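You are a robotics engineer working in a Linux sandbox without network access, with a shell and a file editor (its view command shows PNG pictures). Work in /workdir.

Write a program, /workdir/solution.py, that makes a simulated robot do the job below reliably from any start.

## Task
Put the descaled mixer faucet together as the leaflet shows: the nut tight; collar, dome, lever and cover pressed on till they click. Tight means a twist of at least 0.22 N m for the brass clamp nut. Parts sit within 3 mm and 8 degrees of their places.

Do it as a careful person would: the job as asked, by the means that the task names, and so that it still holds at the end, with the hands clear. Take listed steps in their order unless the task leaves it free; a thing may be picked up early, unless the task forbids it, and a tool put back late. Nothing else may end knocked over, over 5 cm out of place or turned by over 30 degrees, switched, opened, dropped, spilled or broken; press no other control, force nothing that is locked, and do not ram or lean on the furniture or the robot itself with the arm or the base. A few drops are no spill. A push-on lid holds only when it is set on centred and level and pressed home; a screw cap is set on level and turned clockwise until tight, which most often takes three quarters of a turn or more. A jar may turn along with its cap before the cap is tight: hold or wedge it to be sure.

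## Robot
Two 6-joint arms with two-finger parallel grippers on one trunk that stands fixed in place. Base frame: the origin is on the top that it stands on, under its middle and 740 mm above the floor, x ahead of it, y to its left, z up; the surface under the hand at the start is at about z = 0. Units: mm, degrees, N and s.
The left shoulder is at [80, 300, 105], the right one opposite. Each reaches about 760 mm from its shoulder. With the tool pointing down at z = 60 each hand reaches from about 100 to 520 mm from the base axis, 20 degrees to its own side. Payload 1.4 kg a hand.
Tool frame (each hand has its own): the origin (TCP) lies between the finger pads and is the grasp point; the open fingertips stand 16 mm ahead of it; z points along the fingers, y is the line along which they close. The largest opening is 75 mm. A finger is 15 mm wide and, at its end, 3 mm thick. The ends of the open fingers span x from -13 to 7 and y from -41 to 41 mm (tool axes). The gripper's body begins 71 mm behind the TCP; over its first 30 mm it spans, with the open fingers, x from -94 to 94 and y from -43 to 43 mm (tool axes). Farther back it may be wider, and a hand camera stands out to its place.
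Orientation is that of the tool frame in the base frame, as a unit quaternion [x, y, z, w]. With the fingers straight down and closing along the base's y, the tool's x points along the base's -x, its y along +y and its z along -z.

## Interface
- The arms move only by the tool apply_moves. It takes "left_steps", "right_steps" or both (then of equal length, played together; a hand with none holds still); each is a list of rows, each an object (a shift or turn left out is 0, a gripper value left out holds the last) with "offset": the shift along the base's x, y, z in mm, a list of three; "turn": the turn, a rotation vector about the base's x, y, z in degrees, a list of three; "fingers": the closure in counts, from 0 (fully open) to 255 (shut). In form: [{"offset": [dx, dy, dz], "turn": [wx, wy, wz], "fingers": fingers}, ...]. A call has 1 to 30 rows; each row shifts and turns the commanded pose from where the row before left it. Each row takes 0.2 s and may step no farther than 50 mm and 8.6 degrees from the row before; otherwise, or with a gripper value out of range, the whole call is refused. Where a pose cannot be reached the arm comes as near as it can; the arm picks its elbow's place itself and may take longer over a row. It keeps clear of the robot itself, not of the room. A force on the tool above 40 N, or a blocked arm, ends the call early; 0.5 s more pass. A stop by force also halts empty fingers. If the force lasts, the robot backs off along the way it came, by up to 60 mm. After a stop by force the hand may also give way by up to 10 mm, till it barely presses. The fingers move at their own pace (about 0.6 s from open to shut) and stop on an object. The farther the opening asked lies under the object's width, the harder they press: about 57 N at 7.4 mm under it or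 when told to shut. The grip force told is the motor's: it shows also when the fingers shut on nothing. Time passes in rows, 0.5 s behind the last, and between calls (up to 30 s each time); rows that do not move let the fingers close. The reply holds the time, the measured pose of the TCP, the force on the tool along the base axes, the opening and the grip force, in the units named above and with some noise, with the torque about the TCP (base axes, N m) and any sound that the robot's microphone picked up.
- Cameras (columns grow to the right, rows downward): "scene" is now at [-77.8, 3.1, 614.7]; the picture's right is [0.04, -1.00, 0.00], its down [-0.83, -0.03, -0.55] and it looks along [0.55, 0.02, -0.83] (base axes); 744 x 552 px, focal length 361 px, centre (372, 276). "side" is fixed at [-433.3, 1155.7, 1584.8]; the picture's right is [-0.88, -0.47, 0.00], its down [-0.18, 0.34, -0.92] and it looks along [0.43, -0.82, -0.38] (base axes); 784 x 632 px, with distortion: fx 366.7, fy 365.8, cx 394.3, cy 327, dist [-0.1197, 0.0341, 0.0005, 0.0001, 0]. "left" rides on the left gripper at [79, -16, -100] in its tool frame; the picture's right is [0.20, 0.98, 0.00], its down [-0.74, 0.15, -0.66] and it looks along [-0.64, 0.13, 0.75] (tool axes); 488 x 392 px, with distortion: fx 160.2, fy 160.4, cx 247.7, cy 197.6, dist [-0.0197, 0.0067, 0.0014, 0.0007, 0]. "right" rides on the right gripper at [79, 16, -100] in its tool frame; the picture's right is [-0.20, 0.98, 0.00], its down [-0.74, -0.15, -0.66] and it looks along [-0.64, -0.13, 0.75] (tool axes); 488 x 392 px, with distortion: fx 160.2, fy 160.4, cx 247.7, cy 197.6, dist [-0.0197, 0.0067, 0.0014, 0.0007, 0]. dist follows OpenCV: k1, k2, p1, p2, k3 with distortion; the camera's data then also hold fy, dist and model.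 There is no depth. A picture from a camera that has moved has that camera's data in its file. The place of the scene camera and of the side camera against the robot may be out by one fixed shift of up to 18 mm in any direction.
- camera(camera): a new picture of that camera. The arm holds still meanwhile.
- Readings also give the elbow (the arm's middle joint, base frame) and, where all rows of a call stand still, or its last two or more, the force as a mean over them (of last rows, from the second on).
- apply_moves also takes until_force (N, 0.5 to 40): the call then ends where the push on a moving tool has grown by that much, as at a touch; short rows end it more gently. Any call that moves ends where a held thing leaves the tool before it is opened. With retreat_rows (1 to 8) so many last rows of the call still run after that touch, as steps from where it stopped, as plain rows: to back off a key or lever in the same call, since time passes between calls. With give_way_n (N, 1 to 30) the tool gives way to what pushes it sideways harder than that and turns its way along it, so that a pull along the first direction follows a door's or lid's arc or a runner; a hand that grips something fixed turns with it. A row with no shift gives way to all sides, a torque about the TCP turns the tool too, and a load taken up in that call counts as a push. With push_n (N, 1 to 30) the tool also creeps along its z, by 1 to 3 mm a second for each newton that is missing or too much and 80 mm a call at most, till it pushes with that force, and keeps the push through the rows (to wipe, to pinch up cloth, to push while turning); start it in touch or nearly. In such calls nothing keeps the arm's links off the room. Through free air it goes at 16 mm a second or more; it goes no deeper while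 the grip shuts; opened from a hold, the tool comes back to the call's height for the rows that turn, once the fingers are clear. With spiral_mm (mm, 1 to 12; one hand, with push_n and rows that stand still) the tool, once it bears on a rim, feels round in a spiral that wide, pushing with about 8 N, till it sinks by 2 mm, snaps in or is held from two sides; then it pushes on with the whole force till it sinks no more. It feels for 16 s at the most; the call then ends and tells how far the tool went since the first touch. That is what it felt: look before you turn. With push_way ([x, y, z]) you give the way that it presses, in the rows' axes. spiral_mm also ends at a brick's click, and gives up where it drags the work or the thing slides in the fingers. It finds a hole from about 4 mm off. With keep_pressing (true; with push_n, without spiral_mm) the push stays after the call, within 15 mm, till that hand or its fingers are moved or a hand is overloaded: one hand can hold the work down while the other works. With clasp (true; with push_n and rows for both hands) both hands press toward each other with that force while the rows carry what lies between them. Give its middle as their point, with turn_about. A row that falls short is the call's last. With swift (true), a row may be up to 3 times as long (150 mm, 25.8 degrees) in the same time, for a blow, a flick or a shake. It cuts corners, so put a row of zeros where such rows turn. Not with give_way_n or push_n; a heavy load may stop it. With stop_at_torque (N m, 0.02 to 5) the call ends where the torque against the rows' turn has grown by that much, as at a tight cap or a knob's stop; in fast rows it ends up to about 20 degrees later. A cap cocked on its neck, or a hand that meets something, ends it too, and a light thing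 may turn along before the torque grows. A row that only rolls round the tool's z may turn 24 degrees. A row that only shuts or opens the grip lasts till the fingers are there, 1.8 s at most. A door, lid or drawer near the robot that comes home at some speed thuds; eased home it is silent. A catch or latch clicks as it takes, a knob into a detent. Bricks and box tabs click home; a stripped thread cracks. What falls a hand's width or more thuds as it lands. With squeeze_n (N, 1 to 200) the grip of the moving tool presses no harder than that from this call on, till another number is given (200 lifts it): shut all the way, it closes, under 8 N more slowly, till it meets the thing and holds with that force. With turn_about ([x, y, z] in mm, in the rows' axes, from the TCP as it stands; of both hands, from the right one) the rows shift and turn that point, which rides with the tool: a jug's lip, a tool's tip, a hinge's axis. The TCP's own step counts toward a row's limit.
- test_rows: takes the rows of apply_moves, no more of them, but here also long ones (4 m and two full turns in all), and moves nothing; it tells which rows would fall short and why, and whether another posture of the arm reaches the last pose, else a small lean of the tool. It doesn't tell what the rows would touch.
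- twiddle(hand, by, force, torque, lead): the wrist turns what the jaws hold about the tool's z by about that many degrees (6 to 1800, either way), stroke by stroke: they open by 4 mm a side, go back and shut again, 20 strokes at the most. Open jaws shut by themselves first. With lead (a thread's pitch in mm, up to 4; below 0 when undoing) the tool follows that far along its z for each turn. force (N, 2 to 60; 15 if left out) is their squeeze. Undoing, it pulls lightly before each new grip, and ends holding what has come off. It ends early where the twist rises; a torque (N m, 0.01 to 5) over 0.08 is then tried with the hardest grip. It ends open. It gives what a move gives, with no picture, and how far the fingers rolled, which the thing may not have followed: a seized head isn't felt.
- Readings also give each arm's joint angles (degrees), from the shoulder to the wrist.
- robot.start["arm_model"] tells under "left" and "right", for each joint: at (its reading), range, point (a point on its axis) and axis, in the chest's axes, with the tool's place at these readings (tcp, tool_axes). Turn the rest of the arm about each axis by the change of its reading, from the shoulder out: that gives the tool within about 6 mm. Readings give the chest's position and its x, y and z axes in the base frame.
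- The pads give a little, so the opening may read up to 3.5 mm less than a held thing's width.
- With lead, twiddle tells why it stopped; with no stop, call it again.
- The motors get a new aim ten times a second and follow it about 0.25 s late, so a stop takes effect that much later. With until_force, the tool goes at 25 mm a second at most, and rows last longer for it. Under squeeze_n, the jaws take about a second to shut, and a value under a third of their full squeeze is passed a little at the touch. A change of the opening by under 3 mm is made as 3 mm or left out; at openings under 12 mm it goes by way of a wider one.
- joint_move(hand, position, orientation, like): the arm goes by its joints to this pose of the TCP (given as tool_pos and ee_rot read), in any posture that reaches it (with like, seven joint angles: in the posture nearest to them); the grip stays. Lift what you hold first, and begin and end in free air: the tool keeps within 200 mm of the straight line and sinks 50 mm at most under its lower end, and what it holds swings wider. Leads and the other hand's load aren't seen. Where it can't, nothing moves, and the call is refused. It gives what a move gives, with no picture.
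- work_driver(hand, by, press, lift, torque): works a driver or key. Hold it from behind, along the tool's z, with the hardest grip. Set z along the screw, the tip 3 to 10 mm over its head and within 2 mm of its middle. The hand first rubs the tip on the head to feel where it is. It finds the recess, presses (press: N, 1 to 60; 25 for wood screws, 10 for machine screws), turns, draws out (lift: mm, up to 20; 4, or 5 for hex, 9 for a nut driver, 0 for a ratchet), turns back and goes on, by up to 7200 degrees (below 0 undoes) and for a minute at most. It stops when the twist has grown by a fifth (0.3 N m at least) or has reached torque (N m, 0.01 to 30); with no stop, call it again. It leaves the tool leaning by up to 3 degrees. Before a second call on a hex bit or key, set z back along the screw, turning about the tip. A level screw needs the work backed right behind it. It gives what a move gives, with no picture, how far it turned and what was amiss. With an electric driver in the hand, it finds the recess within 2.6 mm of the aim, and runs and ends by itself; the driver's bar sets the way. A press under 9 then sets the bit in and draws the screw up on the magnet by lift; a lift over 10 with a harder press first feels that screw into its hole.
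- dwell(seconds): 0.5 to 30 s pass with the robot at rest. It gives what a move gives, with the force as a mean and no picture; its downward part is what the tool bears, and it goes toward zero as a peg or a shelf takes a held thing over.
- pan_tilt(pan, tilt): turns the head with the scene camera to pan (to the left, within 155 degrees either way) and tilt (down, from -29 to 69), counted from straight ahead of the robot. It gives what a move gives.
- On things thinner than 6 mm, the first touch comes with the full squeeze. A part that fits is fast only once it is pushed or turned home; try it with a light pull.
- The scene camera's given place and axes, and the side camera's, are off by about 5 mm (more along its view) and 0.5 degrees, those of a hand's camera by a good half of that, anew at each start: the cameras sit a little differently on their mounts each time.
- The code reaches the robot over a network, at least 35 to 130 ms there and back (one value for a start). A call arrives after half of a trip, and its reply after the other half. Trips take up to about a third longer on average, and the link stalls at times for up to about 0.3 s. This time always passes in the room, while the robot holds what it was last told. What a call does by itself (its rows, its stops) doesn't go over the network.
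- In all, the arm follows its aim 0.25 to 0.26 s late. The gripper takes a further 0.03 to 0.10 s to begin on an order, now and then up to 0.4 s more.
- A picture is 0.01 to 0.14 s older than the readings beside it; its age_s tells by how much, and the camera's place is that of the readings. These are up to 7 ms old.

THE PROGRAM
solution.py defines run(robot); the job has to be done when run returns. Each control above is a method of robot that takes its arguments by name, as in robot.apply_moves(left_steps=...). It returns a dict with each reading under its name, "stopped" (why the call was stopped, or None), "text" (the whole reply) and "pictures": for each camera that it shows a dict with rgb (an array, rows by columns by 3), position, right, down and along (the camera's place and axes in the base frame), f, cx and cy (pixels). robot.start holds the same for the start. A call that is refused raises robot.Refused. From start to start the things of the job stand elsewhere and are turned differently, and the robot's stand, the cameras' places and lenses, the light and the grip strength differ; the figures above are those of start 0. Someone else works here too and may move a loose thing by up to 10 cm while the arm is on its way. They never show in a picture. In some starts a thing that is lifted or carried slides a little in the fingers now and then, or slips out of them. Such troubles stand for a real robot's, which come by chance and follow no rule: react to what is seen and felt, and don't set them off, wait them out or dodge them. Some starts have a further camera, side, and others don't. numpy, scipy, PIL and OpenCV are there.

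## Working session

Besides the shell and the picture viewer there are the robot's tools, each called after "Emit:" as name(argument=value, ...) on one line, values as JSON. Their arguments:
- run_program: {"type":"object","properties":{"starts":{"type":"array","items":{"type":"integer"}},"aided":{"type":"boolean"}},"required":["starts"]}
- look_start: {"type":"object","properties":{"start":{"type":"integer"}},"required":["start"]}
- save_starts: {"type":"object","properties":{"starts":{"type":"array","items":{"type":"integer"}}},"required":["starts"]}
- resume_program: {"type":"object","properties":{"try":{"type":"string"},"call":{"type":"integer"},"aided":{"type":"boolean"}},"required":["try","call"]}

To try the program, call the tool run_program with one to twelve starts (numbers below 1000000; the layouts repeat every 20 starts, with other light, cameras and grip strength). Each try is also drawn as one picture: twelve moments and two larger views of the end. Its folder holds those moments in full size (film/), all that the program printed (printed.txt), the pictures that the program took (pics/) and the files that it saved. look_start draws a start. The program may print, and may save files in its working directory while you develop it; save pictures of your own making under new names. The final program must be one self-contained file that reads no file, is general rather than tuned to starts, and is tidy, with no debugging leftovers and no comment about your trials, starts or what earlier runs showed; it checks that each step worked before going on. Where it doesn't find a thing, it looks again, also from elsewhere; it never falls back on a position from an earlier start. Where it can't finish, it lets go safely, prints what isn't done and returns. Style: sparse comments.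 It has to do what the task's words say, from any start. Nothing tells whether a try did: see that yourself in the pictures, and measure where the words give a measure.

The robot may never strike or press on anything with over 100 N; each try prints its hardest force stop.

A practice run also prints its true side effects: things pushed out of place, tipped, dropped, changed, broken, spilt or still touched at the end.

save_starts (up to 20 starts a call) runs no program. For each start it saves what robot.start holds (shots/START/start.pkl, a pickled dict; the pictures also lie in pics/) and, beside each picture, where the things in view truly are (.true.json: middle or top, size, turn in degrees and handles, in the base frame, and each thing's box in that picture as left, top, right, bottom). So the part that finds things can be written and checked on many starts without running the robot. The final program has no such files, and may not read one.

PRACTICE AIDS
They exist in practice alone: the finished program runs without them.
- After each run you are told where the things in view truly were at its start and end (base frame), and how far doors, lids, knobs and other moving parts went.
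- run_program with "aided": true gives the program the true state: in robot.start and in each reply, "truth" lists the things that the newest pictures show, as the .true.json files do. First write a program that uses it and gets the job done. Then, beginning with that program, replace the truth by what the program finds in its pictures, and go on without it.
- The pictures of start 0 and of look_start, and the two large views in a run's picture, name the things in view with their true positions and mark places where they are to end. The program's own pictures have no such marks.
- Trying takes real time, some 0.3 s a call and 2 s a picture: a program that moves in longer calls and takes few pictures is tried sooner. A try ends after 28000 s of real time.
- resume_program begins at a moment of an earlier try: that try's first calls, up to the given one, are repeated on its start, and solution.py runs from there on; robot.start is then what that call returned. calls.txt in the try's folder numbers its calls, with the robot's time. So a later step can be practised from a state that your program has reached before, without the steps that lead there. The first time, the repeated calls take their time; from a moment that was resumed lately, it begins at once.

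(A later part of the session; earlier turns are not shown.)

Emit:
run_program(starts=[200,201,202,203,204,205,206,207,208,209,210,211], aided=true)

```text
start 200: the program ran to its end; ended at 476 s after 367 calls; force stops 0; side effects: none; picture: runs/027_start200/film.png
truly, at the start (base frame, mm): faucet body middle [335.0, 11.0, 80.0], turned -115.0 degrees; white glide ring middle [446.0, -201.0, 15.0], turned -92.0 degrees; black seal ring middle [440.0, -341.0, 15.0], turned -92.0 degrees; swivel spout middle [370.0, 345.0, 39.0], turned -90.0 degrees; black seal ring middle [361.0, -197.0, 15.0], turned -92.0 degrees; white glide ring middle [355.0, -337.0, 15.0], turned -92.0 degrees; blue mixer cartridge middle [266.0, -269.0, 41.0], turned -2.0 degrees; chrome collar middle [274.0, -193.0, 10.0], turned -92.0 degrees; brass clamp nut middle [267.0, -343.0, 18.0], turned -92.0 degrees; chrome dome middle [451.0, 210.0, 21.0], turned -90.0 degrees; mixer lever middle [308.0, 255.0, 20.0], turned -90.0 degrees; orange tray middle [363.0, 280.0, 17.0], turned -90.0 degrees; yellow tray middle [358.0, -267.0, 6.0], turned -92.0 degrees; faucet leaflet middle [623.0, 303.0, 133.0], turned -92.0 degrees
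truly, at the end (base frame, mm): faucet body middle [335.0, 11.0, 80.0], turned -115.0 degrees; white glide ring middle [446.0, -201.0, 15.0], turned -92.0 degrees; black seal ring middle [431.0, -53.0, 3.0], turned -20.0 degrees; swivel spout middle [349.0, 348.0, 39.0], turned -93.0 degrees; black seal ring middle [335.0, 10.0, 83.0], turned -62.0 degrees; white glide ring middle [335.0, 11.0, 78.0], turned -40.0 degrees; blue mixer cartridge middle [266.0, -270.0, 41.0], turned -2.0 degrees; chrome collar middle [274.0, -193.0, 10.0], turned -92.0 degrees; brass clamp nut middle [267.0, -343.0, 18.0], turned -92.0 degrees; chrome dome middle [451.0, 210.0, 21.0], turned -90.0 degrees; mixer lever middle [308.0, 255.0, 20.0], turned -90.0 degrees; grey screw cover middle [278.0, 192.0, 10.0], turned -90.0 degrees; orange tray middle [363.0, 280.0, 17.0], turned -90.0 degrees; yellow tray middle [358.0, -267.0, 6.0], turned -92.0 degrees; faucet leaflet middle [623.0, 303.0, 133.0], turned -92.0 degrees

start 201: the program ran to its end; ended at 400 s after 309 calls; force stops 0; side effects: none; picture: runs/027_start201/film.png
truly, at the start (base frame, mm): faucet body middle [387.0, -27.0, 80.0], turned -80.0 degrees; white glide ring middle [438.0, -251.0, 15.0], turned -84.0 degrees; black seal ring middle [453.0, -390.0, 15.0], turned -84.0 degrees; swivel spout middle [370.0, 295.0, 39.0], turned -90.0 degrees; black seal ring middle [353.0, -261.0, 15.0], turned -84.0 degrees; white glide ring middle [369.0, -400.0, 15.0], turned -84.0 degrees; blue mixer cartridge middle [270.0, -347.0, 41.0], turned 6.0 degrees; chrome collar middle [267.0, -270.0, 10.0], turned -84.0 degrees; brass clamp nut middle [282.0, -419.0, 18.0], turned -84.0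 degrees; chrome dome middle [451.0, 160.0, 21.0], turned -90.0 degrees; mixer lever middle [308.0, 205.0, 20.0], turned -90.0 degrees; yellow tray middle [361.0, -330.0, 6.0], turned -84.0 degrees; orange tray middle [363.0, 230.0, 17.0], turned -90.0 degrees; faucet leaflet middle [620.0, 235.0, 133.0], turned -89.0 degrees
truly, at the end (base frame, mm): faucet body middle [387.0, -27.0, 80.0], turned -80.0 degrees; white glide ring middle [387.0, -27.0, 78.0], turned -51.0 degrees; black seal ring middle [386.0, -26.0, 88.0], turned -30.0 degrees; swivel spout middle [352.0, 299.0, 39.0], turned -90.0 degrees; black seal ring middle [386.0, -26.0, 83.0], turned -53.0 degrees; white glide ring middle [369.0, -400.0, 15.0], turned -84.0 degrees; blue mixer cartridge middle [271.0, -346.0, 41.0], turned 6.0 degrees; chrome collar middle [267.0, -270.0, 10.0], turned -84.0 degrees; brass clamp nut middle [283.0, -419.0, 18.0], turned -84.0 degrees; chrome dome middle [451.0, 160.0, 21.0], turned -90.0 degrees; mixer lever middle [308.0, 205.0, 20.0], turned -90.0 degrees; grey screw cover middle [278.0, 142.0, 10.0], turned -90.0 degrees; orange tray middle [363.0, 230.0, 17.0], turned -90.0 degrees; yellow tray middle [361.0, -330.0, 6.0], turned -84.0 degrees; faucet leaflet middle [620.0, 235.0, 133.0], turned -89.0 degrees

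start 202: the program ran to its end; ended at 477 s after 350 calls; force stops 0; side effects: none; picture: runs/027_start202/film.png
truly, at the start (base frame, mm): faucet body middle [400.0, -20.0, 80.0], turned -78.0 degrees; white glide ring middle [478.0, -253.0, 15.0], turned -96.0 degrees; black seal ring middle [464.0, -392.0, 15.0], turned -96.0 degrees; swivel spout middle [370.0, 295.0, 39.0], turned -90.0 degrees; black seal ring middle [393.0, -244.0, 15.0], turned -96.0 degrees; white glide ring middle [379.0, -384.0, 15.0], turned -96.0 degrees; blue mixer cartridge middle [294.0, -311.0, 41.0], turned -6.0 degrees; chrome collar middle [307.0, -236.0, 10.0], turned -96.0 degrees; brass clamp nut middle [291.0, -385.0, 18.0], turned -96.0 degrees; chrome dome middle [451.0, 160.0, 21.0], turned -90.0 degrees; mixer lever middle [308.0, 205.0, 20.0], turned -90.0 degrees; yellow tray middle [386.0, -314.0, 6.0], turned -96.0 degrees; orange tray middle [363.0, 230.0, 17.0], turned -90.0 degrees; faucet leaflet middle [630.0, 236.0, 133.0], turned -89.0 degrees; label feeder middle [366.0, 500.0, -262.0], turned -90.0 degrees
truly, at the end (base frame, mm): faucet body middle [400.0, -20.0, 80.0], turned -78.0 degrees; white glide ring middle [400.0, -20.0, 78.0], turned -64.0 degrees; black seal ring middle [417.0, -35.0, 138.0], turned -129.0 degrees; swivel spout middle [353.0, 299.0, 39.0], turned -93.0 degrees; black seal ring middle [400.0, -21.0, 83.0], turned -65.0 degrees; white glide ring middle [379.0, -384.0, 15.0], turned -96.0 degrees; blue mixer cartridge middle [294.0, -311.0, 41.0], turned -6.0 degrees; chrome collar middle [307.0, -236.0, 10.0], turned -96.0 degrees; brass clamp nut middle [291.0, -385.0, 18.0], turned -96.0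 degrees; chrome dome middle [451.0, 160.0, 21.0], turned -90.0 degrees; mixer lever middle [308.0, 205.0, 20.0], turned -90.0 degrees; orange tray middle [363.0, 230.0, 17.0], turned -90.0 degrees; yellow tray middle [386.0, -314.0, 6.0], turned -96.0 degrees; faucet leaflet middle [630.0, 236.0, 133.0], turned -89.0 degrees

start 203: the program ran to its end; ended at 424 s after 317 calls; force stops 0; side effects: none; picture: runs/027_start203/film.png
truly, at the start (base frame, mm): faucet body middle [302.0, -145.0, 80.0], turned -95.0 degrees; white glide ring middle [400.0, -333.0, 15.0], turned -79.0 degrees; black seal ring middle [428.0, -470.0, 15.0], turned -79.0 degrees; swivel spout middle [320.0, 195.0, 39.0], turned -90.0 degrees; black seal ring middle [317.0, -350.0, 15.0], turned -79.0 degrees; white glide ring middle [344.0, -487.0, 15.0], turned -79.0 degrees; blue mixer cartridge middle [242.0, -443.0, 41.0], turned 11.0 degrees; chrome collar middle [231.0, -367.0, 10.0], turned -79.0 degrees; brass clamp nut middle [260.0, -515.0, 18.0], turned -79.0 degrees; chrome dome middle [401.0, 60.0, 21.0], turned -90.0 degrees; mixer lever middle [258.0, 105.0, 20.0], turned -90.0 degrees; grey screw cover middle [228.0, 42.0, 10.0], turned -90.0 degrees; yellow tray middle [330.0, -419.0, 6.0], turned -79.0 degrees; orange tray middle [313.0, 130.0, 17.0], turned -90.0 degrees; faucet leaflet middle [565.0, 114.0, 133.0], turned -90.0 degrees; address label middle [290.0, 400.0, -225.0], turned -90.0 degrees
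truly, at the end (base frame, mm): faucet body middle [302.0, -145.0, 80.0], turned -95.0 degrees; white glide ring middle [303.0, -145.0, 78.0], turned -42.0 degrees; black seal ring middle [302.0, -145.0, 88.0], turned -23.0 degrees; swivel spout middle [307.0, 199.0, 39.0], turned -88.0 degrees; black seal ring middle [302.0, -145.0, 83.0], turned -33.0 degrees; white glide ring middle [344.0, -488.0, 15.0], turned -79.0 degrees; blue mixer cartridge middle [241.0, -443.0, 41.0], turned 11.0 degrees; chrome collar middle [231.0, -368.0, 10.0], turned -79.0 degrees; brass clamp nut middle [260.0, -515.0, 18.0], turned -79.0 degrees; chrome dome middle [401.0, 60.0, 21.0], turned -90.0 degrees; mixer lever middle [258.0, 105.0, 20.0], turned -90.0 degrees; grey screw cover middle [228.0, 42.0, 10.0], turned -90.0 degrees; orange tray middle [313.0, 130.0, 17.0], turned -90.0 degrees; yellow tray middle [330.0, -419.0, 6.0], turned -79.0 degrees; faucet leaflet middle [565.0, 114.0, 133.0], turned -90.0 degrees

start 204: the program ran to its end; ended at 366 s after 291 calls; force stops 0; side effects: none; picture: runs/027_start204/film.png
truly, at the start (base frame, mm): faucet body middle [357.0, -53.0, 80.0], turned -82.0 degrees; white glide ring middle [447.0, -252.0, 15.0], turned -90.0 degrees; black seal ring middle [448.0, -392.0, 15.0], turned -90.0 degrees; swivel spout middle [370.0, 295.0, 39.0], turned -90.0 degrees; black seal ring middle [362.0, -252.0, 15.0], turned -90.0 degrees; white glide ring middle [363.0, -392.0, 15.0], turned -90.0 degrees; blue mixer cartridge middle [270.0, -329.0, 41.0], turned 0.0 degrees; chrome collar middle [275.0, -253.0, 10.0], turned -90.0 degrees; brass clamp nut middle [275.0, -403.0, 18.0], turned -90.0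 degrees; chrome dome middle [451.0, 160.0, 21.0], turned -90.0 degrees; mixer lever middle [308.0, 205.0, 20.0], turned -90.0 degrees; yellow tray middle [362.0, -322.0, 6.0], turned -90.0 degrees; orange tray middle [363.0, 230.0, 17.0], turned -90.0 degrees; faucet leaflet middle [618.0, 268.0, 133.0], turned -92.0 degrees; label feeder middle [366.0, 500.0, -262.0], turned -90.0 degrees
truly, at the end (base frame, mm): faucet body middle [357.0, -53.0, 80.0], turned -82.0 degrees; white glide ring middle [357.0, -53.0, 78.0], turned -56.0 degrees; black seal ring middle [357.0, -53.0, 88.0], turned -36.0 degrees; swivel spout middle [361.0, 299.0, 39.0], turned -91.0 degrees; black seal ring middle [356.0, -53.0, 83.0], turned -57.0 degrees; white glide ring middle [363.0, -392.0, 15.0], turned -90.0 degrees; blue mixer cartridge middle [271.0, -329.0, 41.0], turned 0.0 degrees; chrome collar middle [276.0, -253.0, 10.0], turned -90.0 degrees; brass clamp nut middle [275.0, -403.0, 18.0], turned -90.0 degrees; chrome dome middle [451.0, 160.0, 21.0], turned -90.0 degrees; mixer lever middle [308.0, 205.0, 20.0], turned -90.0 degrees; grey screw cover middle [278.0, 142.0, 10.0], turned -90.0 degrees; orange tray middle [363.0, 230.0, 17.0], turned -90.0 degrees; yellow tray middle [363.0, -322.0, 6.0], turned -90.0 degrees; faucet leaflet middle [618.0, 268.0, 133.0], turned -92.0 degrees

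start 205: the program ran to its end; ended at 426 s after 331 calls; force stops 0; side effects: none; picture: runs/027_start205/film.png
truly, at the start (base frame, mm): faucet body middle [301.0, 66.0, 80.0], turned -102.0 degrees; white glide ring middle [364.0, -155.0, 15.0], turned -90.0 degrees; black seal ring middle [363.0, -295.0, 15.0], turned -90.0 degrees; swivel spout middle [272.0, 393.0, 39.0], turned -90.0 degrees; black seal ring middle [279.0, -155.0, 15.0], turned -90.0 degrees; white glide ring middle [278.0, -295.0, 15.0], turned -90.0 degrees; blue mixer cartridge middle [187.0, -231.0, 41.0], turned 0.0 degrees; chrome collar middle [192.0, -155.0, 10.0], turned -90.0 degrees; brass clamp nut middle [190.0, -305.0, 18.0], turned -90.0 degrees; chrome dome middle [352.0, 258.0, 21.0], turned -90.0 degrees; mixer lever middle [209.0, 303.0, 20.0], turned -90.0 degrees; faucet leaflet middle [531.0, 362.0, 133.0], turned -90.0 degrees; yellow tray middle [279.0, -225.0, 6.0], turned -90.0 degrees; orange tray middle [264.0, 328.0, 17.0], turned -90.0 degrees
truly, at the end (base frame, mm): faucet body middle [301.0, 66.0, 80.0], turned -102.0 degrees; white glide ring middle [300.0, 66.0, 78.0], turned -58.0 degrees; black seal ring middle [301.0, 66.0, 88.0], turned -32.0 degrees; swivel spout middle [258.0, 392.0, 39.0], turned -91.0 degrees; black seal ring middle [300.0, 66.0, 83.0], turned -64.0 degrees; white glide ring middle [278.0, -295.0, 15.0], turned -90.0 degrees; blue mixer cartridge middle [187.0, -231.0, 41.0], turned 0.0 degrees; chrome collar middle [192.0, -155.0, 10.0], turned -90.0 degrees; brass clamp nut middle [190.0, -305.0, 18.0], turned -90.0 degrees; chrome dome middle [352.0, 258.0, 21.0], turned -90.0 degrees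; mixer lever middle [209.0, 303.0, 20.0], turned -90.0 degrees; grey screw cover middle [179.0, 241.0, 10.0], turned -90.0 degrees; orange tray middle [264.0, 328.0, 17.0], turned -90.0 degrees; yellow tray middle [279.0, -225.0, 6.0], turned -90.0 degrees; faucet leaflet middle [531.0, 362.0, 133.0], turned -90.0 degrees

start 206: the program ran to its end; ended at 391 s after 292 calls; force stops 0; side effects: none; picture: runs/027_start206/film.png
truly, at the start (base frame, mm): faucet body middle [318.0, 37.0, 80.0], turned -95.0 degrees; white glide ring middle [389.0, -142.0, 15.0], turned -88.0 degrees; black seal ring middle [395.0, -282.0, 15.0], turned -88.0 degrees; swivel spout middle [320.0, 395.0, 39.0], turned -90.0 degrees; black seal ring middle [305.0, -145.0, 15.0], turned -88.0 degrees; white glide ring middle [310.0, -285.0, 15.0], turned -88.0 degrees; blue mixer cartridge middle [215.0, -225.0, 41.0], turned 2.0 degrees; chrome collar middle [218.0, -148.0, 10.0], turned -88.0 degrees; brass clamp nut middle [222.0, -298.0, 18.0], turned -88.0 degrees; chrome dome middle [401.0, 260.0, 21.0], turned -90.0 degrees; mixer lever middle [258.0, 305.0, 20.0], turned -90.0 degrees; grey screw cover middle [228.0, 242.0, 10.0], turned -90.0 degrees; orange tray middle [313.0, 330.0, 17.0], turned -90.0 degrees; yellow tray middle [307.0, -215.0, 6.0], turned -88.0 degrees; faucet leaflet middle [586.0, 373.0, 133.0], turned -90.0 degrees
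truly, at the end (base frame, mm): faucet body middle [318.0, 37.0, 80.0], turned -95.0 degrees; white glide ring middle [390.0, -142.0, 15.0], turned -88.0 degrees; black seal ring middle [317.0, 37.0, 88.0], turned -39.0 degrees; swivel spout middle [312.0, 395.0, 39.0], turned -92.0 degrees; black seal ring middle [318.0, 38.0, 83.0], turned -55.0 degrees; white glide ring middle [318.0, 37.0, 78.0], turned -40.0 degrees; blue mixer cartridge middle [216.0, -225.0, 41.0], turned 2.0 degrees; chrome collar middle [218.0, -148.0, 10.0], turned -88.0 degrees; brass clamp nut middle [222.0, -298.0, 18.0], turned -88.0 degrees; chrome dome middle [401.0, 260.0, 21.0], turned -90.0 degrees; mixer lever middle [258.0, 305.0, 20.0], turned -90.0 degrees; grey screw cover middle [228.0, 242.0, 10.0], turned -90.0 degrees; orange tray middle [313.0, 330.0, 17.0], turned -90.0 degrees; yellow tray middle [307.0, -215.0, 6.0], turned -88.0 degrees; faucet leaflet middle [586.0, 373.0, 133.0], turned -90.0 degrees

start 207: the program ran to its end; ended at 387 s after 303 calls; force stops 0; side effects: none; picture: runs/027_start207/film.png
truly, at the start (base frame, mm): faucet body middle [286.0, -44.0, 80.0], turned -104.0 degrees; white glide ring middle [416.0, -244.0, 15.0], turned -85.0 degrees; black seal ring middle [427.0, -384.0, 15.0], turned -85.0 degrees; swivel spout middle [321.0, 298.0, 39.0], turned -91.0 degrees; black seal ring middle [331.0, -251.0, 15.0], turned -85.0 degrees; white glide ring middle [343.0, -391.0, 15.0], turned -85.0 degrees; blue mixer cartridge middle [246.0, -335.0, 41.0], turned 5.0 degrees; chrome collar middle [245.0, -258.0, 10.0], turned -85.0 degrees; brass clamp nut middle [256.0, -408.0, 18.0], turned -85.0 degrees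; chrome dome middle [400.0, 162.0, 21.0], turned -91.0 degrees; mixer lever middle [258.0, 209.0, 20.0], turned -91.0 degrees; grey screw cover middle [227.0, 146.0, 10.0], turned -91.0 degrees; yellow tray middle [337.0, -321.0, 6.0], turned -85.0 degrees; orange tray middle [313.0, 233.0, 17.0], turned -91.0 degrees; faucet leaflet middle [563.0, 240.0, 133.0], turned -90.0 degrees; address label middle [290.0, 500.0, -225.0], turned -90.0 degrees
truly, at the end (base frame, mm): faucet body middle [286.0, -44.0, 80.0], turned -104.0 degrees; white glide ring middle [417.0, -244.0, 15.0], turned -85.0 degrees; black seal ring middle [286.0, -44.0, 88.0], turned -13.0 degrees; swivel spout middle [306.0, 299.0, 39.0], turned -92.0 degrees; black seal ring middle [286.0, -43.0, 83.0], turned -42.0 degrees; white glide ring middle [286.0, -44.0, 78.0], turned -17.0 degrees; blue mixer cartridge middle [246.0, -335.0, 41.0], turned 5.0 degrees; chrome collar middle [245.0, -258.0, 10.0], turned -85.0 degrees; brass clamp nut middle [256.0, -408.0, 18.0], turned -85.0 degrees; chrome dome middle [400.0, 162.0, 21.0], turned -91.0 degrees; mixer lever middle [258.0, 209.0, 20.0], turned -91.0 degrees; grey screw cover middle [227.0, 146.0, 10.0], turned -91.0 degrees; orange tray middle [313.0, 233.0, 17.0], turned -91.0 degrees; yellow tray middle [338.0, -321.0, 6.0], turned -85.0 degrees; faucet leaflet middle [563.0, 240.0, 133.0], turned -90.0 degrees

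start 208: the program ran to its end; ended at 354 s after 284 calls; force stops 0; side effects: none; picture: runs/027_start208/film.png
truly, at the start (base frame, mm): faucet body middle [307.0, 65.0, 80.0], turned -69.0 degrees; white glide ring middle [391.0, -149.0, 15.0], turned -82.0 degrees; black seal ring middle [410.0, -288.0, 15.0], turned -82.0 degrees; swivel spout middle [320.0, 395.0, 39.0], turned -90.0 degrees; black seal ring middle [307.0, -161.0, 15.0], turned -82.0 degrees; white glide ring middle [326.0, -299.0, 15.0], turned -82.0 degrees; blue mixer cartridge middle [226.0, -249.0, 41.0], turned 8.0 degrees; chrome collar middle [220.0, -173.0, 10.0], turned -82.0 degrees; brass clamp nut middle [240.0, -321.0, 18.0], turned -82.0 degrees; chrome dome middle [401.0, 260.0, 21.0], turned -90.0 degrees; mixer lever middle [258.0, 305.0, 20.0], turned -90.0 degrees; grey screw cover middle [228.0, 242.0, 10.0], turned -90.0 degrees; orange tray middle [313.0, 330.0, 17.0], turned -90.0 degrees; yellow tray middle [316.0, -230.0, 6.0], turned -82.0 degrees; faucet leaflet middle [568.0, 336.0, 133.0], turned -91.0 degrees
truly, at the end (base frame, mm): faucet body middle [307.0, 65.0, 80.0], turned -69.0 degrees; white glide ring middle [308.0, 65.0, 78.0], turned -56.0 degrees; black seal ring middle [308.0, 65.0, 88.0], turned -18.0 degrees; swivel spout middle [313.0, 396.0, 39.0], turned -91.0 degrees; black seal ring middle [308.0, 65.0, 83.0], turned -48.0 degrees; white glide ring middle [326.0, -299.0, 15.0], turned -82.0 degrees; blue mixer cartridge middle [226.0, -249.0, 41.0], turned 8.0 degrees; chrome collar middle [221.0, -172.0, 10.0], turned -82.0 degrees; brass clamp nut middle [240.0, -321.0, 18.0], turned -82.0 degrees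; chrome dome middle [401.0, 260.0, 21.0], turned -90.0 degrees; mixer lever middle [258.0, 305.0, 20.0], turned -90.0 degrees; grey screw cover middle [228.0, 242.0, 10.0], turned -90.0 degrees; orange tray middle [313.0, 330.0, 17.0], turned -90.0 degrees; yellow tray middle [317.0, -230.0, 6.0], turned -82.0 degrees; faucet leaflet middle [568.0, 336.0, 133.0], turned -91.0 degrees

start 209: the program ran to its end; ended at 490 s after 373 calls; force stops 0; side effects: none; picture: runs/027_start209/film.png
truly, at the start (base frame, mm): faucet body middle [350.0, 3.0, 80.0], turned -114.0 degrees; white glide ring middle [462.0, -222.0, 15.0], turned -98.0 degrees; black seal ring middle [443.0, -361.0, 15.0], turned -98.0 degrees; swivel spout middle [370.0, 345.0, 39.0], turned -90.0 degrees; black seal ring middle [378.0, -210.0, 15.0], turned -98.0 degrees; white glide ring middle [359.0, -349.0, 15.0], turned -98.0 degrees; blue mixer cartridge middle [277.0, -273.0, 41.0], turned -8.0 degrees; chrome collar middle [292.0, -198.0, 10.0], turned -98.0 degrees; brass clamp nut middle [270.0, -347.0, 18.0], turned -98.0 degrees; chrome dome middle [451.0, 210.0, 21.0], turned -90.0 degrees; mixer lever middle [308.0, 255.0, 20.0], turned -90.0 degrees; grey screw cover middle [278.0, 192.0, 10.0], turned -90.0 degrees; orange tray middle [363.0, 280.0, 17.0], turned -90.0 degrees; yellow tray middle [369.0, -280.0, 6.0], turned -98.0 degrees; faucet leaflet middle [627.0, 306.0, 133.0], turned -89.0 degrees; address label middle [340.0, 550.0, -225.0], turned -90.0 degrees
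truly, at the end (base frame, mm): faucet body middle [350.0, 3.0, 80.0], turned -114.0 degrees; white glide ring middle [351.0, 4.0, 78.0], turned -65.0 degrees; black seal ring middle [402.0, -36.0, 56.0], turned 161.0 degrees; swivel spout middle [349.0, 345.0, 39.0], turned -92.0 degrees; black seal ring middle [350.0, 4.0, 83.0], turned -66.0 degrees; white glide ring middle [359.0, -349.0, 15.0], turned -98.0 degrees; blue mixer cartridge middle [277.0, -273.0, 41.0], turned -8.0 degrees; chrome collar middle [292.0, -198.0, 10.0], turned -98.0 degrees; brass clamp nut middle [270.0, -347.0, 18.0], turned -98.0 degrees; chrome dome middle [451.0, 210.0, 21.0], turned -90.0 degrees; mixer lever middle [308.0, 255.0, 20.0], turned -90.0 degrees; grey screw cover middle [278.0, 192.0, 10.0], turned -90.0 degrees; orange tray middle [363.0, 280.0, 17.0], turned -90.0 degrees; yellow tray middle [369.0, -280.0, 6.0], turned -98.0 degrees; faucet leaflet middle [627.0, 306.0, 133.0], turned -89.0 degrees

start 210: the program ran to its end; ended at 379 s after 298 calls; force stops 0; side effects: none; picture: runs/027_start210/film.png
truly, at the start (base frame, mm): faucet body middle [376.0, -4.0, 80.0], turned -85.0 degrees; white glide ring middle [482.0, -216.0, 15.0], turned -94.0 degrees; black seal ring middle [472.0, -356.0, 15.0], turned -94.0 degrees; swivel spout middle [370.0, 345.0, 39.0], turned -90.0 degrees; black seal ring middle [397.0, -210.0, 15.0], turned -94.0 degrees; white glide ring middle [387.0, -350.0, 15.0], turned -94.0 degrees; blue mixer cartridge middle [300.0, -280.0, 41.0], turned -4.0 degrees; chrome collar middle [310.0, -204.0, 10.0], turned -94.0 degrees; brass clamp nut middle [299.0, -354.0, 18.0], turned -94.0 degrees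; chrome dome middle [451.0, 210.0, 21.0], turned -90.0 degrees; mixer lever middle [308.0, 255.0, 20.0], turned -90.0 degrees; grey screw cover middle [278.0, 192.0, 10.0], turned -90.0 degrees; orange tray middle [363.0, 280.0, 17.0], turned -90.0 degrees; yellow tray middle [392.0, -280.0, 6.0], turned -94.0 degrees; faucet leaflet middle [618.0, 279.0, 133.0], turned -92.0 degrees
truly, at the end (base frame, mm): faucet body middle [376.0, -4.0, 80.0], turned -85.0 degrees; white glide ring middle [377.0, -4.0, 78.0], turned -62.0 degrees; black seal ring middle [376.0, -5.0, 88.0], turned -42.0 degrees; swivel spout middle [359.0, 346.0, 39.0], turned -92.0 degrees; black seal ring middle [377.0, -5.0, 83.0], turned -65.0 degrees; white glide ring middle [387.0, -350.0, 15.0], turned -94.0 degrees; blue mixer cartridge middle [300.0, -280.0, 41.0], turned -4.0 degrees; chrome collar middle [311.0, -204.0, 10.0], turned -94.0 degrees; brass clamp nut middle [299.0, -354.0, 18.0], turned -94.0 degrees; chrome dome middle [451.0, 210.0, 21.0], turned -90.0 degrees; mixer lever middle [308.0, 255.0, 20.0], turned -90.0 degrees; grey screw cover middle [278.0, 192.0, 10.0], turned -90.0 degrees; orange tray middle [363.0, 280.0, 17.0], turned -90.0 degrees; yellow tray middle [392.0, -280.0, 6.0], turned -94.0 degrees; faucet leaflet middle [618.0, 279.0, 133.0], turned -92.0 degrees

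start 211: the program ran to its end; ended at 400 s after 316 calls; force stops 1, the hardest at 40 N; side effects: mixer seal b is still touched; picture: runs/027_start211/film.png
truly, at the start (base frame, mm): faucet body middle [347.0, -35.0, 80.0], turned -72.0 degrees; white glide ring middle [437.0, -245.0, 15.0], turned -83.0 degrees; black seal ring middle [455.0, -384.0, 15.0], turned -83.0 degrees; swivel spout middle [370.0, 295.0, 39.0], turned -90.0 degrees; black seal ring middle [353.0, -255.0, 15.0], turned -83.0 degrees; white glide ring middle [371.0, -394.0, 15.0], turned -83.0 degrees; blue mixer cartridge middle [271.0, -343.0, 41.0], turned 7.0 degrees; chrome collar middle [267.0, -267.0, 10.0], turned -83.0 degrees; brass clamp nut middle [285.0, -415.0, 18.0], turned -83.0 degrees; chrome dome middle [451.0, 160.0, 21.0], turned -90.0 degrees; mixer lever middle [308.0, 205.0, 20.0], turned -90.0 degrees; orange tray middle [363.0, 230.0, 17.0], turned -90.0 degrees; yellow tray middle [362.0, -325.0, 6.0], turned -83.0 degrees; faucet leaflet middle [616.0, 217.0, 133.0], turned -88.0 degrees; label feeder middle [366.0, 500.0, -262.0], turned -90.0 degrees
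truly, at the end (base frame, mm): faucet body middle [347.0, -35.0, 80.0], turned -72.0 degrees; white glide ring middle [438.0, -245.0, 15.0], turned -83.0 degrees; black seal ring middle [455.0, -384.0, 15.0], turned -83.0 degrees; swivel spout middle [352.0, 297.0, 39.0], turned -92.0 degrees; black seal ring middle [349.0, -35.0, 155.0], turned -49.0 degrees; white glide ring middle [347.0, -35.0, 78.0], turned -21.0 degrees; blue mixer cartridge middle [272.0, -343.0, 41.0], turned 7.0 degrees; chrome collar middle [267.0, -267.0, 10.0], turned -83.0 degrees; brass clamp nut middle [285.0, -415.0, 18.0], turned -83.0 degrees; chrome dome middle [451.0, 160.0, 21.0], turned -90.0 degrees; mixer lever middle [308.0, 205.0, 20.0], turned -90.0 degrees; grey screw cover middle [278.0, 142.0, 10.0], turned -90.0 degrees; orange tray middle [363.0, 230.0, 17.0], turned -90.0 degrees; yellow tray middle [362.0, -325.0, 6.0], turned -83.0 degrees; faucet leaflet middle [616.0, 217.0, 133.0], turned -88.0 degrees
on.py", line 791, in command_joints
    raise Setback(f"the {self.side} hand lost what it held")
<run_path>.Setback: the right hand lost what it held
```

```bash
cd /workdir; for k in spout ring seal; do for s in runs/027_*; do echo "${s: -3}: $(grep -h "^TEST $k" $s/log.txt | sed "s/TEST $k //; s/, /,/g; s/  */ /g; s/True/T/g; s/False/F/g; s/\.0//g; s/\. / /g; s/\[ /[/" | tr '\n' ';')"; done; done | cut -c1-330
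```

```text
200: 19 0 [(200,57,2),(40,35,2),(30,35,2),(22,23,2),(15,17,2)];ungraspable 11 0;11 30 [(200,57,1),(40,35,1),(30,28,6)];19 30 [(200,57,1),(40,35,1),(30,29,1),(22,23,0),(15,17,7)];
201: ungraspable 11 0;11 30 [(200,51,2),(40,51,2),(30,31,2),(22,21,5),(15,16,5)];19 30 [(200,52,1),(40,51,1),(30,32,1),(22,21,1),(15,16,7)];27 0 [(200,51,1),(40,51,1),(30,31,1),(22,20,3),(15,15,7)];
202: 19 0 [(200,53,1),(40,53,1),(30,33,1),(22,21,4),(15,16,4)];ungraspable 11 0;11 30 [(200,53,1),(40,53,1),(30,33,1),(22,22,1),(15,16,6)];19 30 [(200,53,1),(40,53,1),(30,32,1),(22,22,8)];
203: ungraspable 11 0;11 30 [(200,59,2),(40,36,2),(30,30,1),(22,24,2),(15,18,1)];19 30 [(200,59,1),(40,36,1),(30,31,1),(22,24,1),(15,18,1)];27 0 [(200,58,1),(40,36,1),(30,30,1),(22,24,5),(15,18,7)];
204: ungraspable 19 0;ungraspable 11 0;11 30 [(200,50,2),(40,50,2),(30,31,2),(22,20,1),(15,16,5)];19 30 [(200,50,2),(40,50,1),(30,31,1),(22,20,1),(15,16,7)];
205: ungraspable 11 0;11 30 [(200,58,2),(40,36,1),(30,29,1),(22,23,1),(15,17,6)];19 30 [(200,58,0),(40,36,0),(30,29,1),(22,23,2),(15,18,9)];27 0 [(200,58,1),(40,35,1),(30,29,1),(22,23,7)];
206: ungraspable 19 0;ungraspable 11 0;11 30 [(200,57,2),(40,35,1),(30,29,1),(22,22,6)];19 30 [(200,57,1),(40,35,1),(30,29,1),(22,24,1),(15,17,7)];
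207: ungraspable 11 0;11 30 [(200,53,2),(40,53,2),(30,33,1),(22,22,1),(15,16,6)];19 30 [(200,53,1),(40,53,1),(30,33,1),(22,22,1),(15,16,7)];27 0 [(200,53,1),(40,53,1),(30,32,1),(22,22,7)];
208: ungraspable 19 0;ungraspable 11 0;11 30 [(200,59,1),(40,37,1),(30,30,0),(22,23,0),(15,18,7)];19 30 [(200,59,1),(40,37,0),(30,29,0),(22,25,0),(15,18,8)];
209: ungraspable 11 0;11 30 [(200,60,2),(40,37,2),(30,31,1),(22,24,1),(15,17,5)];19 30 [(200,60,1),(40,37,1),(30,30,1),(22,25,1),(15,18,7)];27 0 [(200,60,1),(40,37,1),(30,30,1),(22,24,1),(15,18,6)];
210: ungraspable 19 0;ungraspable 11 0;11 30 [(200,52,2),(40,52,2),(30,32,2),(22,21,5),(15,15,5)];19 30 [(200,52,2),(40,52,1),(30,32,1),(22,21,1),(15,16,6)];
211: ungraspable 11 0;11 30 [(200,57,2),(40,35,1),(30,29,1),(22,23,5),(15,17,5)];19 30 [(200,57,1),(40,36,1),(30,29,1),(22,22,6)];27 0 [(200,57,1),(40,35,0),(30,29,0),(22,23,1),(15,18,7)];
200: 8 over F [-1 7 1.];8 plain T [-1 10 1.];8 over F [-2 19 2.];setback the white glide ring slid in the grip;
201: 8 over T [-1 1 1.];8 plain T [-1 1 1.];8 over T [0 5 -0.];8 plain T [-0 6 0.];
202: 25 over T [-0 0 0.];25 plain T [-0 0 0.];25 over T [-0 0 0.];25 plain T [-0 1 0.];
203: 25 over T [-0 1 0.];25 plain T [-0 1 0.];25 over T [-0 1 0.];25 plain T [-0 1 0.];
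204: 8 over T [0 0 0.];8 plain T [0 0 -0.];8 over T [0 0 -0.];8 plain T [0 0 -0.];
205: 8 over T [0 3 -0.];8 plain T [0 4 -0.];8 over T [0 4 -0.];8 plain T [0 4 -0.];
206: 25 over F [-0 1 0.];25 plain T [-0 1 0.];25 over T [-0 1 0.];25 plain T [-0 1 0.];
207: 25 over T [-0 0 0.];25 plain T [0 -3 0.];25 over T [-0 -1 0.];25 plain T [-0 -0 0.];
208: 8 over T [-0 1 0.];8 plain T [-1 3 0.];8 over T [-1 3 0.];8 plain T [-1 3 0.];
209: 8 over F [-1 9 1.];8 plain T [-1 9 1.];8 over T [-1 9 1.];8 plain T [-1 10 1.];
210: 25 over T [0 -5 0.];25 plain T [0 -4 -0.];25 over T [0 -3 -0.];25 plain T [0 -3 -0.];
211: 25 over F [-0 0 0.];25 plain T [-0 0 0.];25 over T [-0 0 0.];25 plain T [-0 0 0.];
200: C [(F,154,12),(T,83,0)];F [(T,155,25),(T,83,0)];
201: D [(T,83,0)];A [(T,88,0)];
202: E [(T,83,0)];B [(T,156,16),(T,155,27),(T,155,26),(T,138,88)];
203: F [(F,153,11),(T,83,0)];C [(T,88,0)];
204: A [(T,83,0)];D [(T,88,0)];
205: B [(F,149,10),(T,83,0)];E [(T,88,0)];
206: C [(F,155,18),(T,83,0)];F [(T,124,11),(T,88,0)];
207: D [(T,83,0)];A [(T,88,0)];
208: E [(T,83,0)];B [(T,88,0)];
209: F [(F,153,13),(T,83,0)];C [(T,155,22),(T,138,87),(T,83,0)];
210: A [(F,155,22),(T,83,0)];D [(T,88,0)];
211: 
```

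```bash
cd /workdir; ls; wc -l src/*; cat build.sh
```

```text
__pycache__
build.sh
dev
old
pics
runs
shots
solution.py
src
start0
   97 src/a_geometry.py
  152 src/b_shapes.py
  112 src/c_parts.py
  248 src/d_seeing.py
  255 src/e_arm.py
  204 src/f_scene.py
  491 src/g_job.py
 1559 total
#!/bin/bash
cd /workdir; cat src/[a-y]_*.py dev/z_dev.py dev/${1:-main1}.py > solution.py; python -m py_compile solution.py
```

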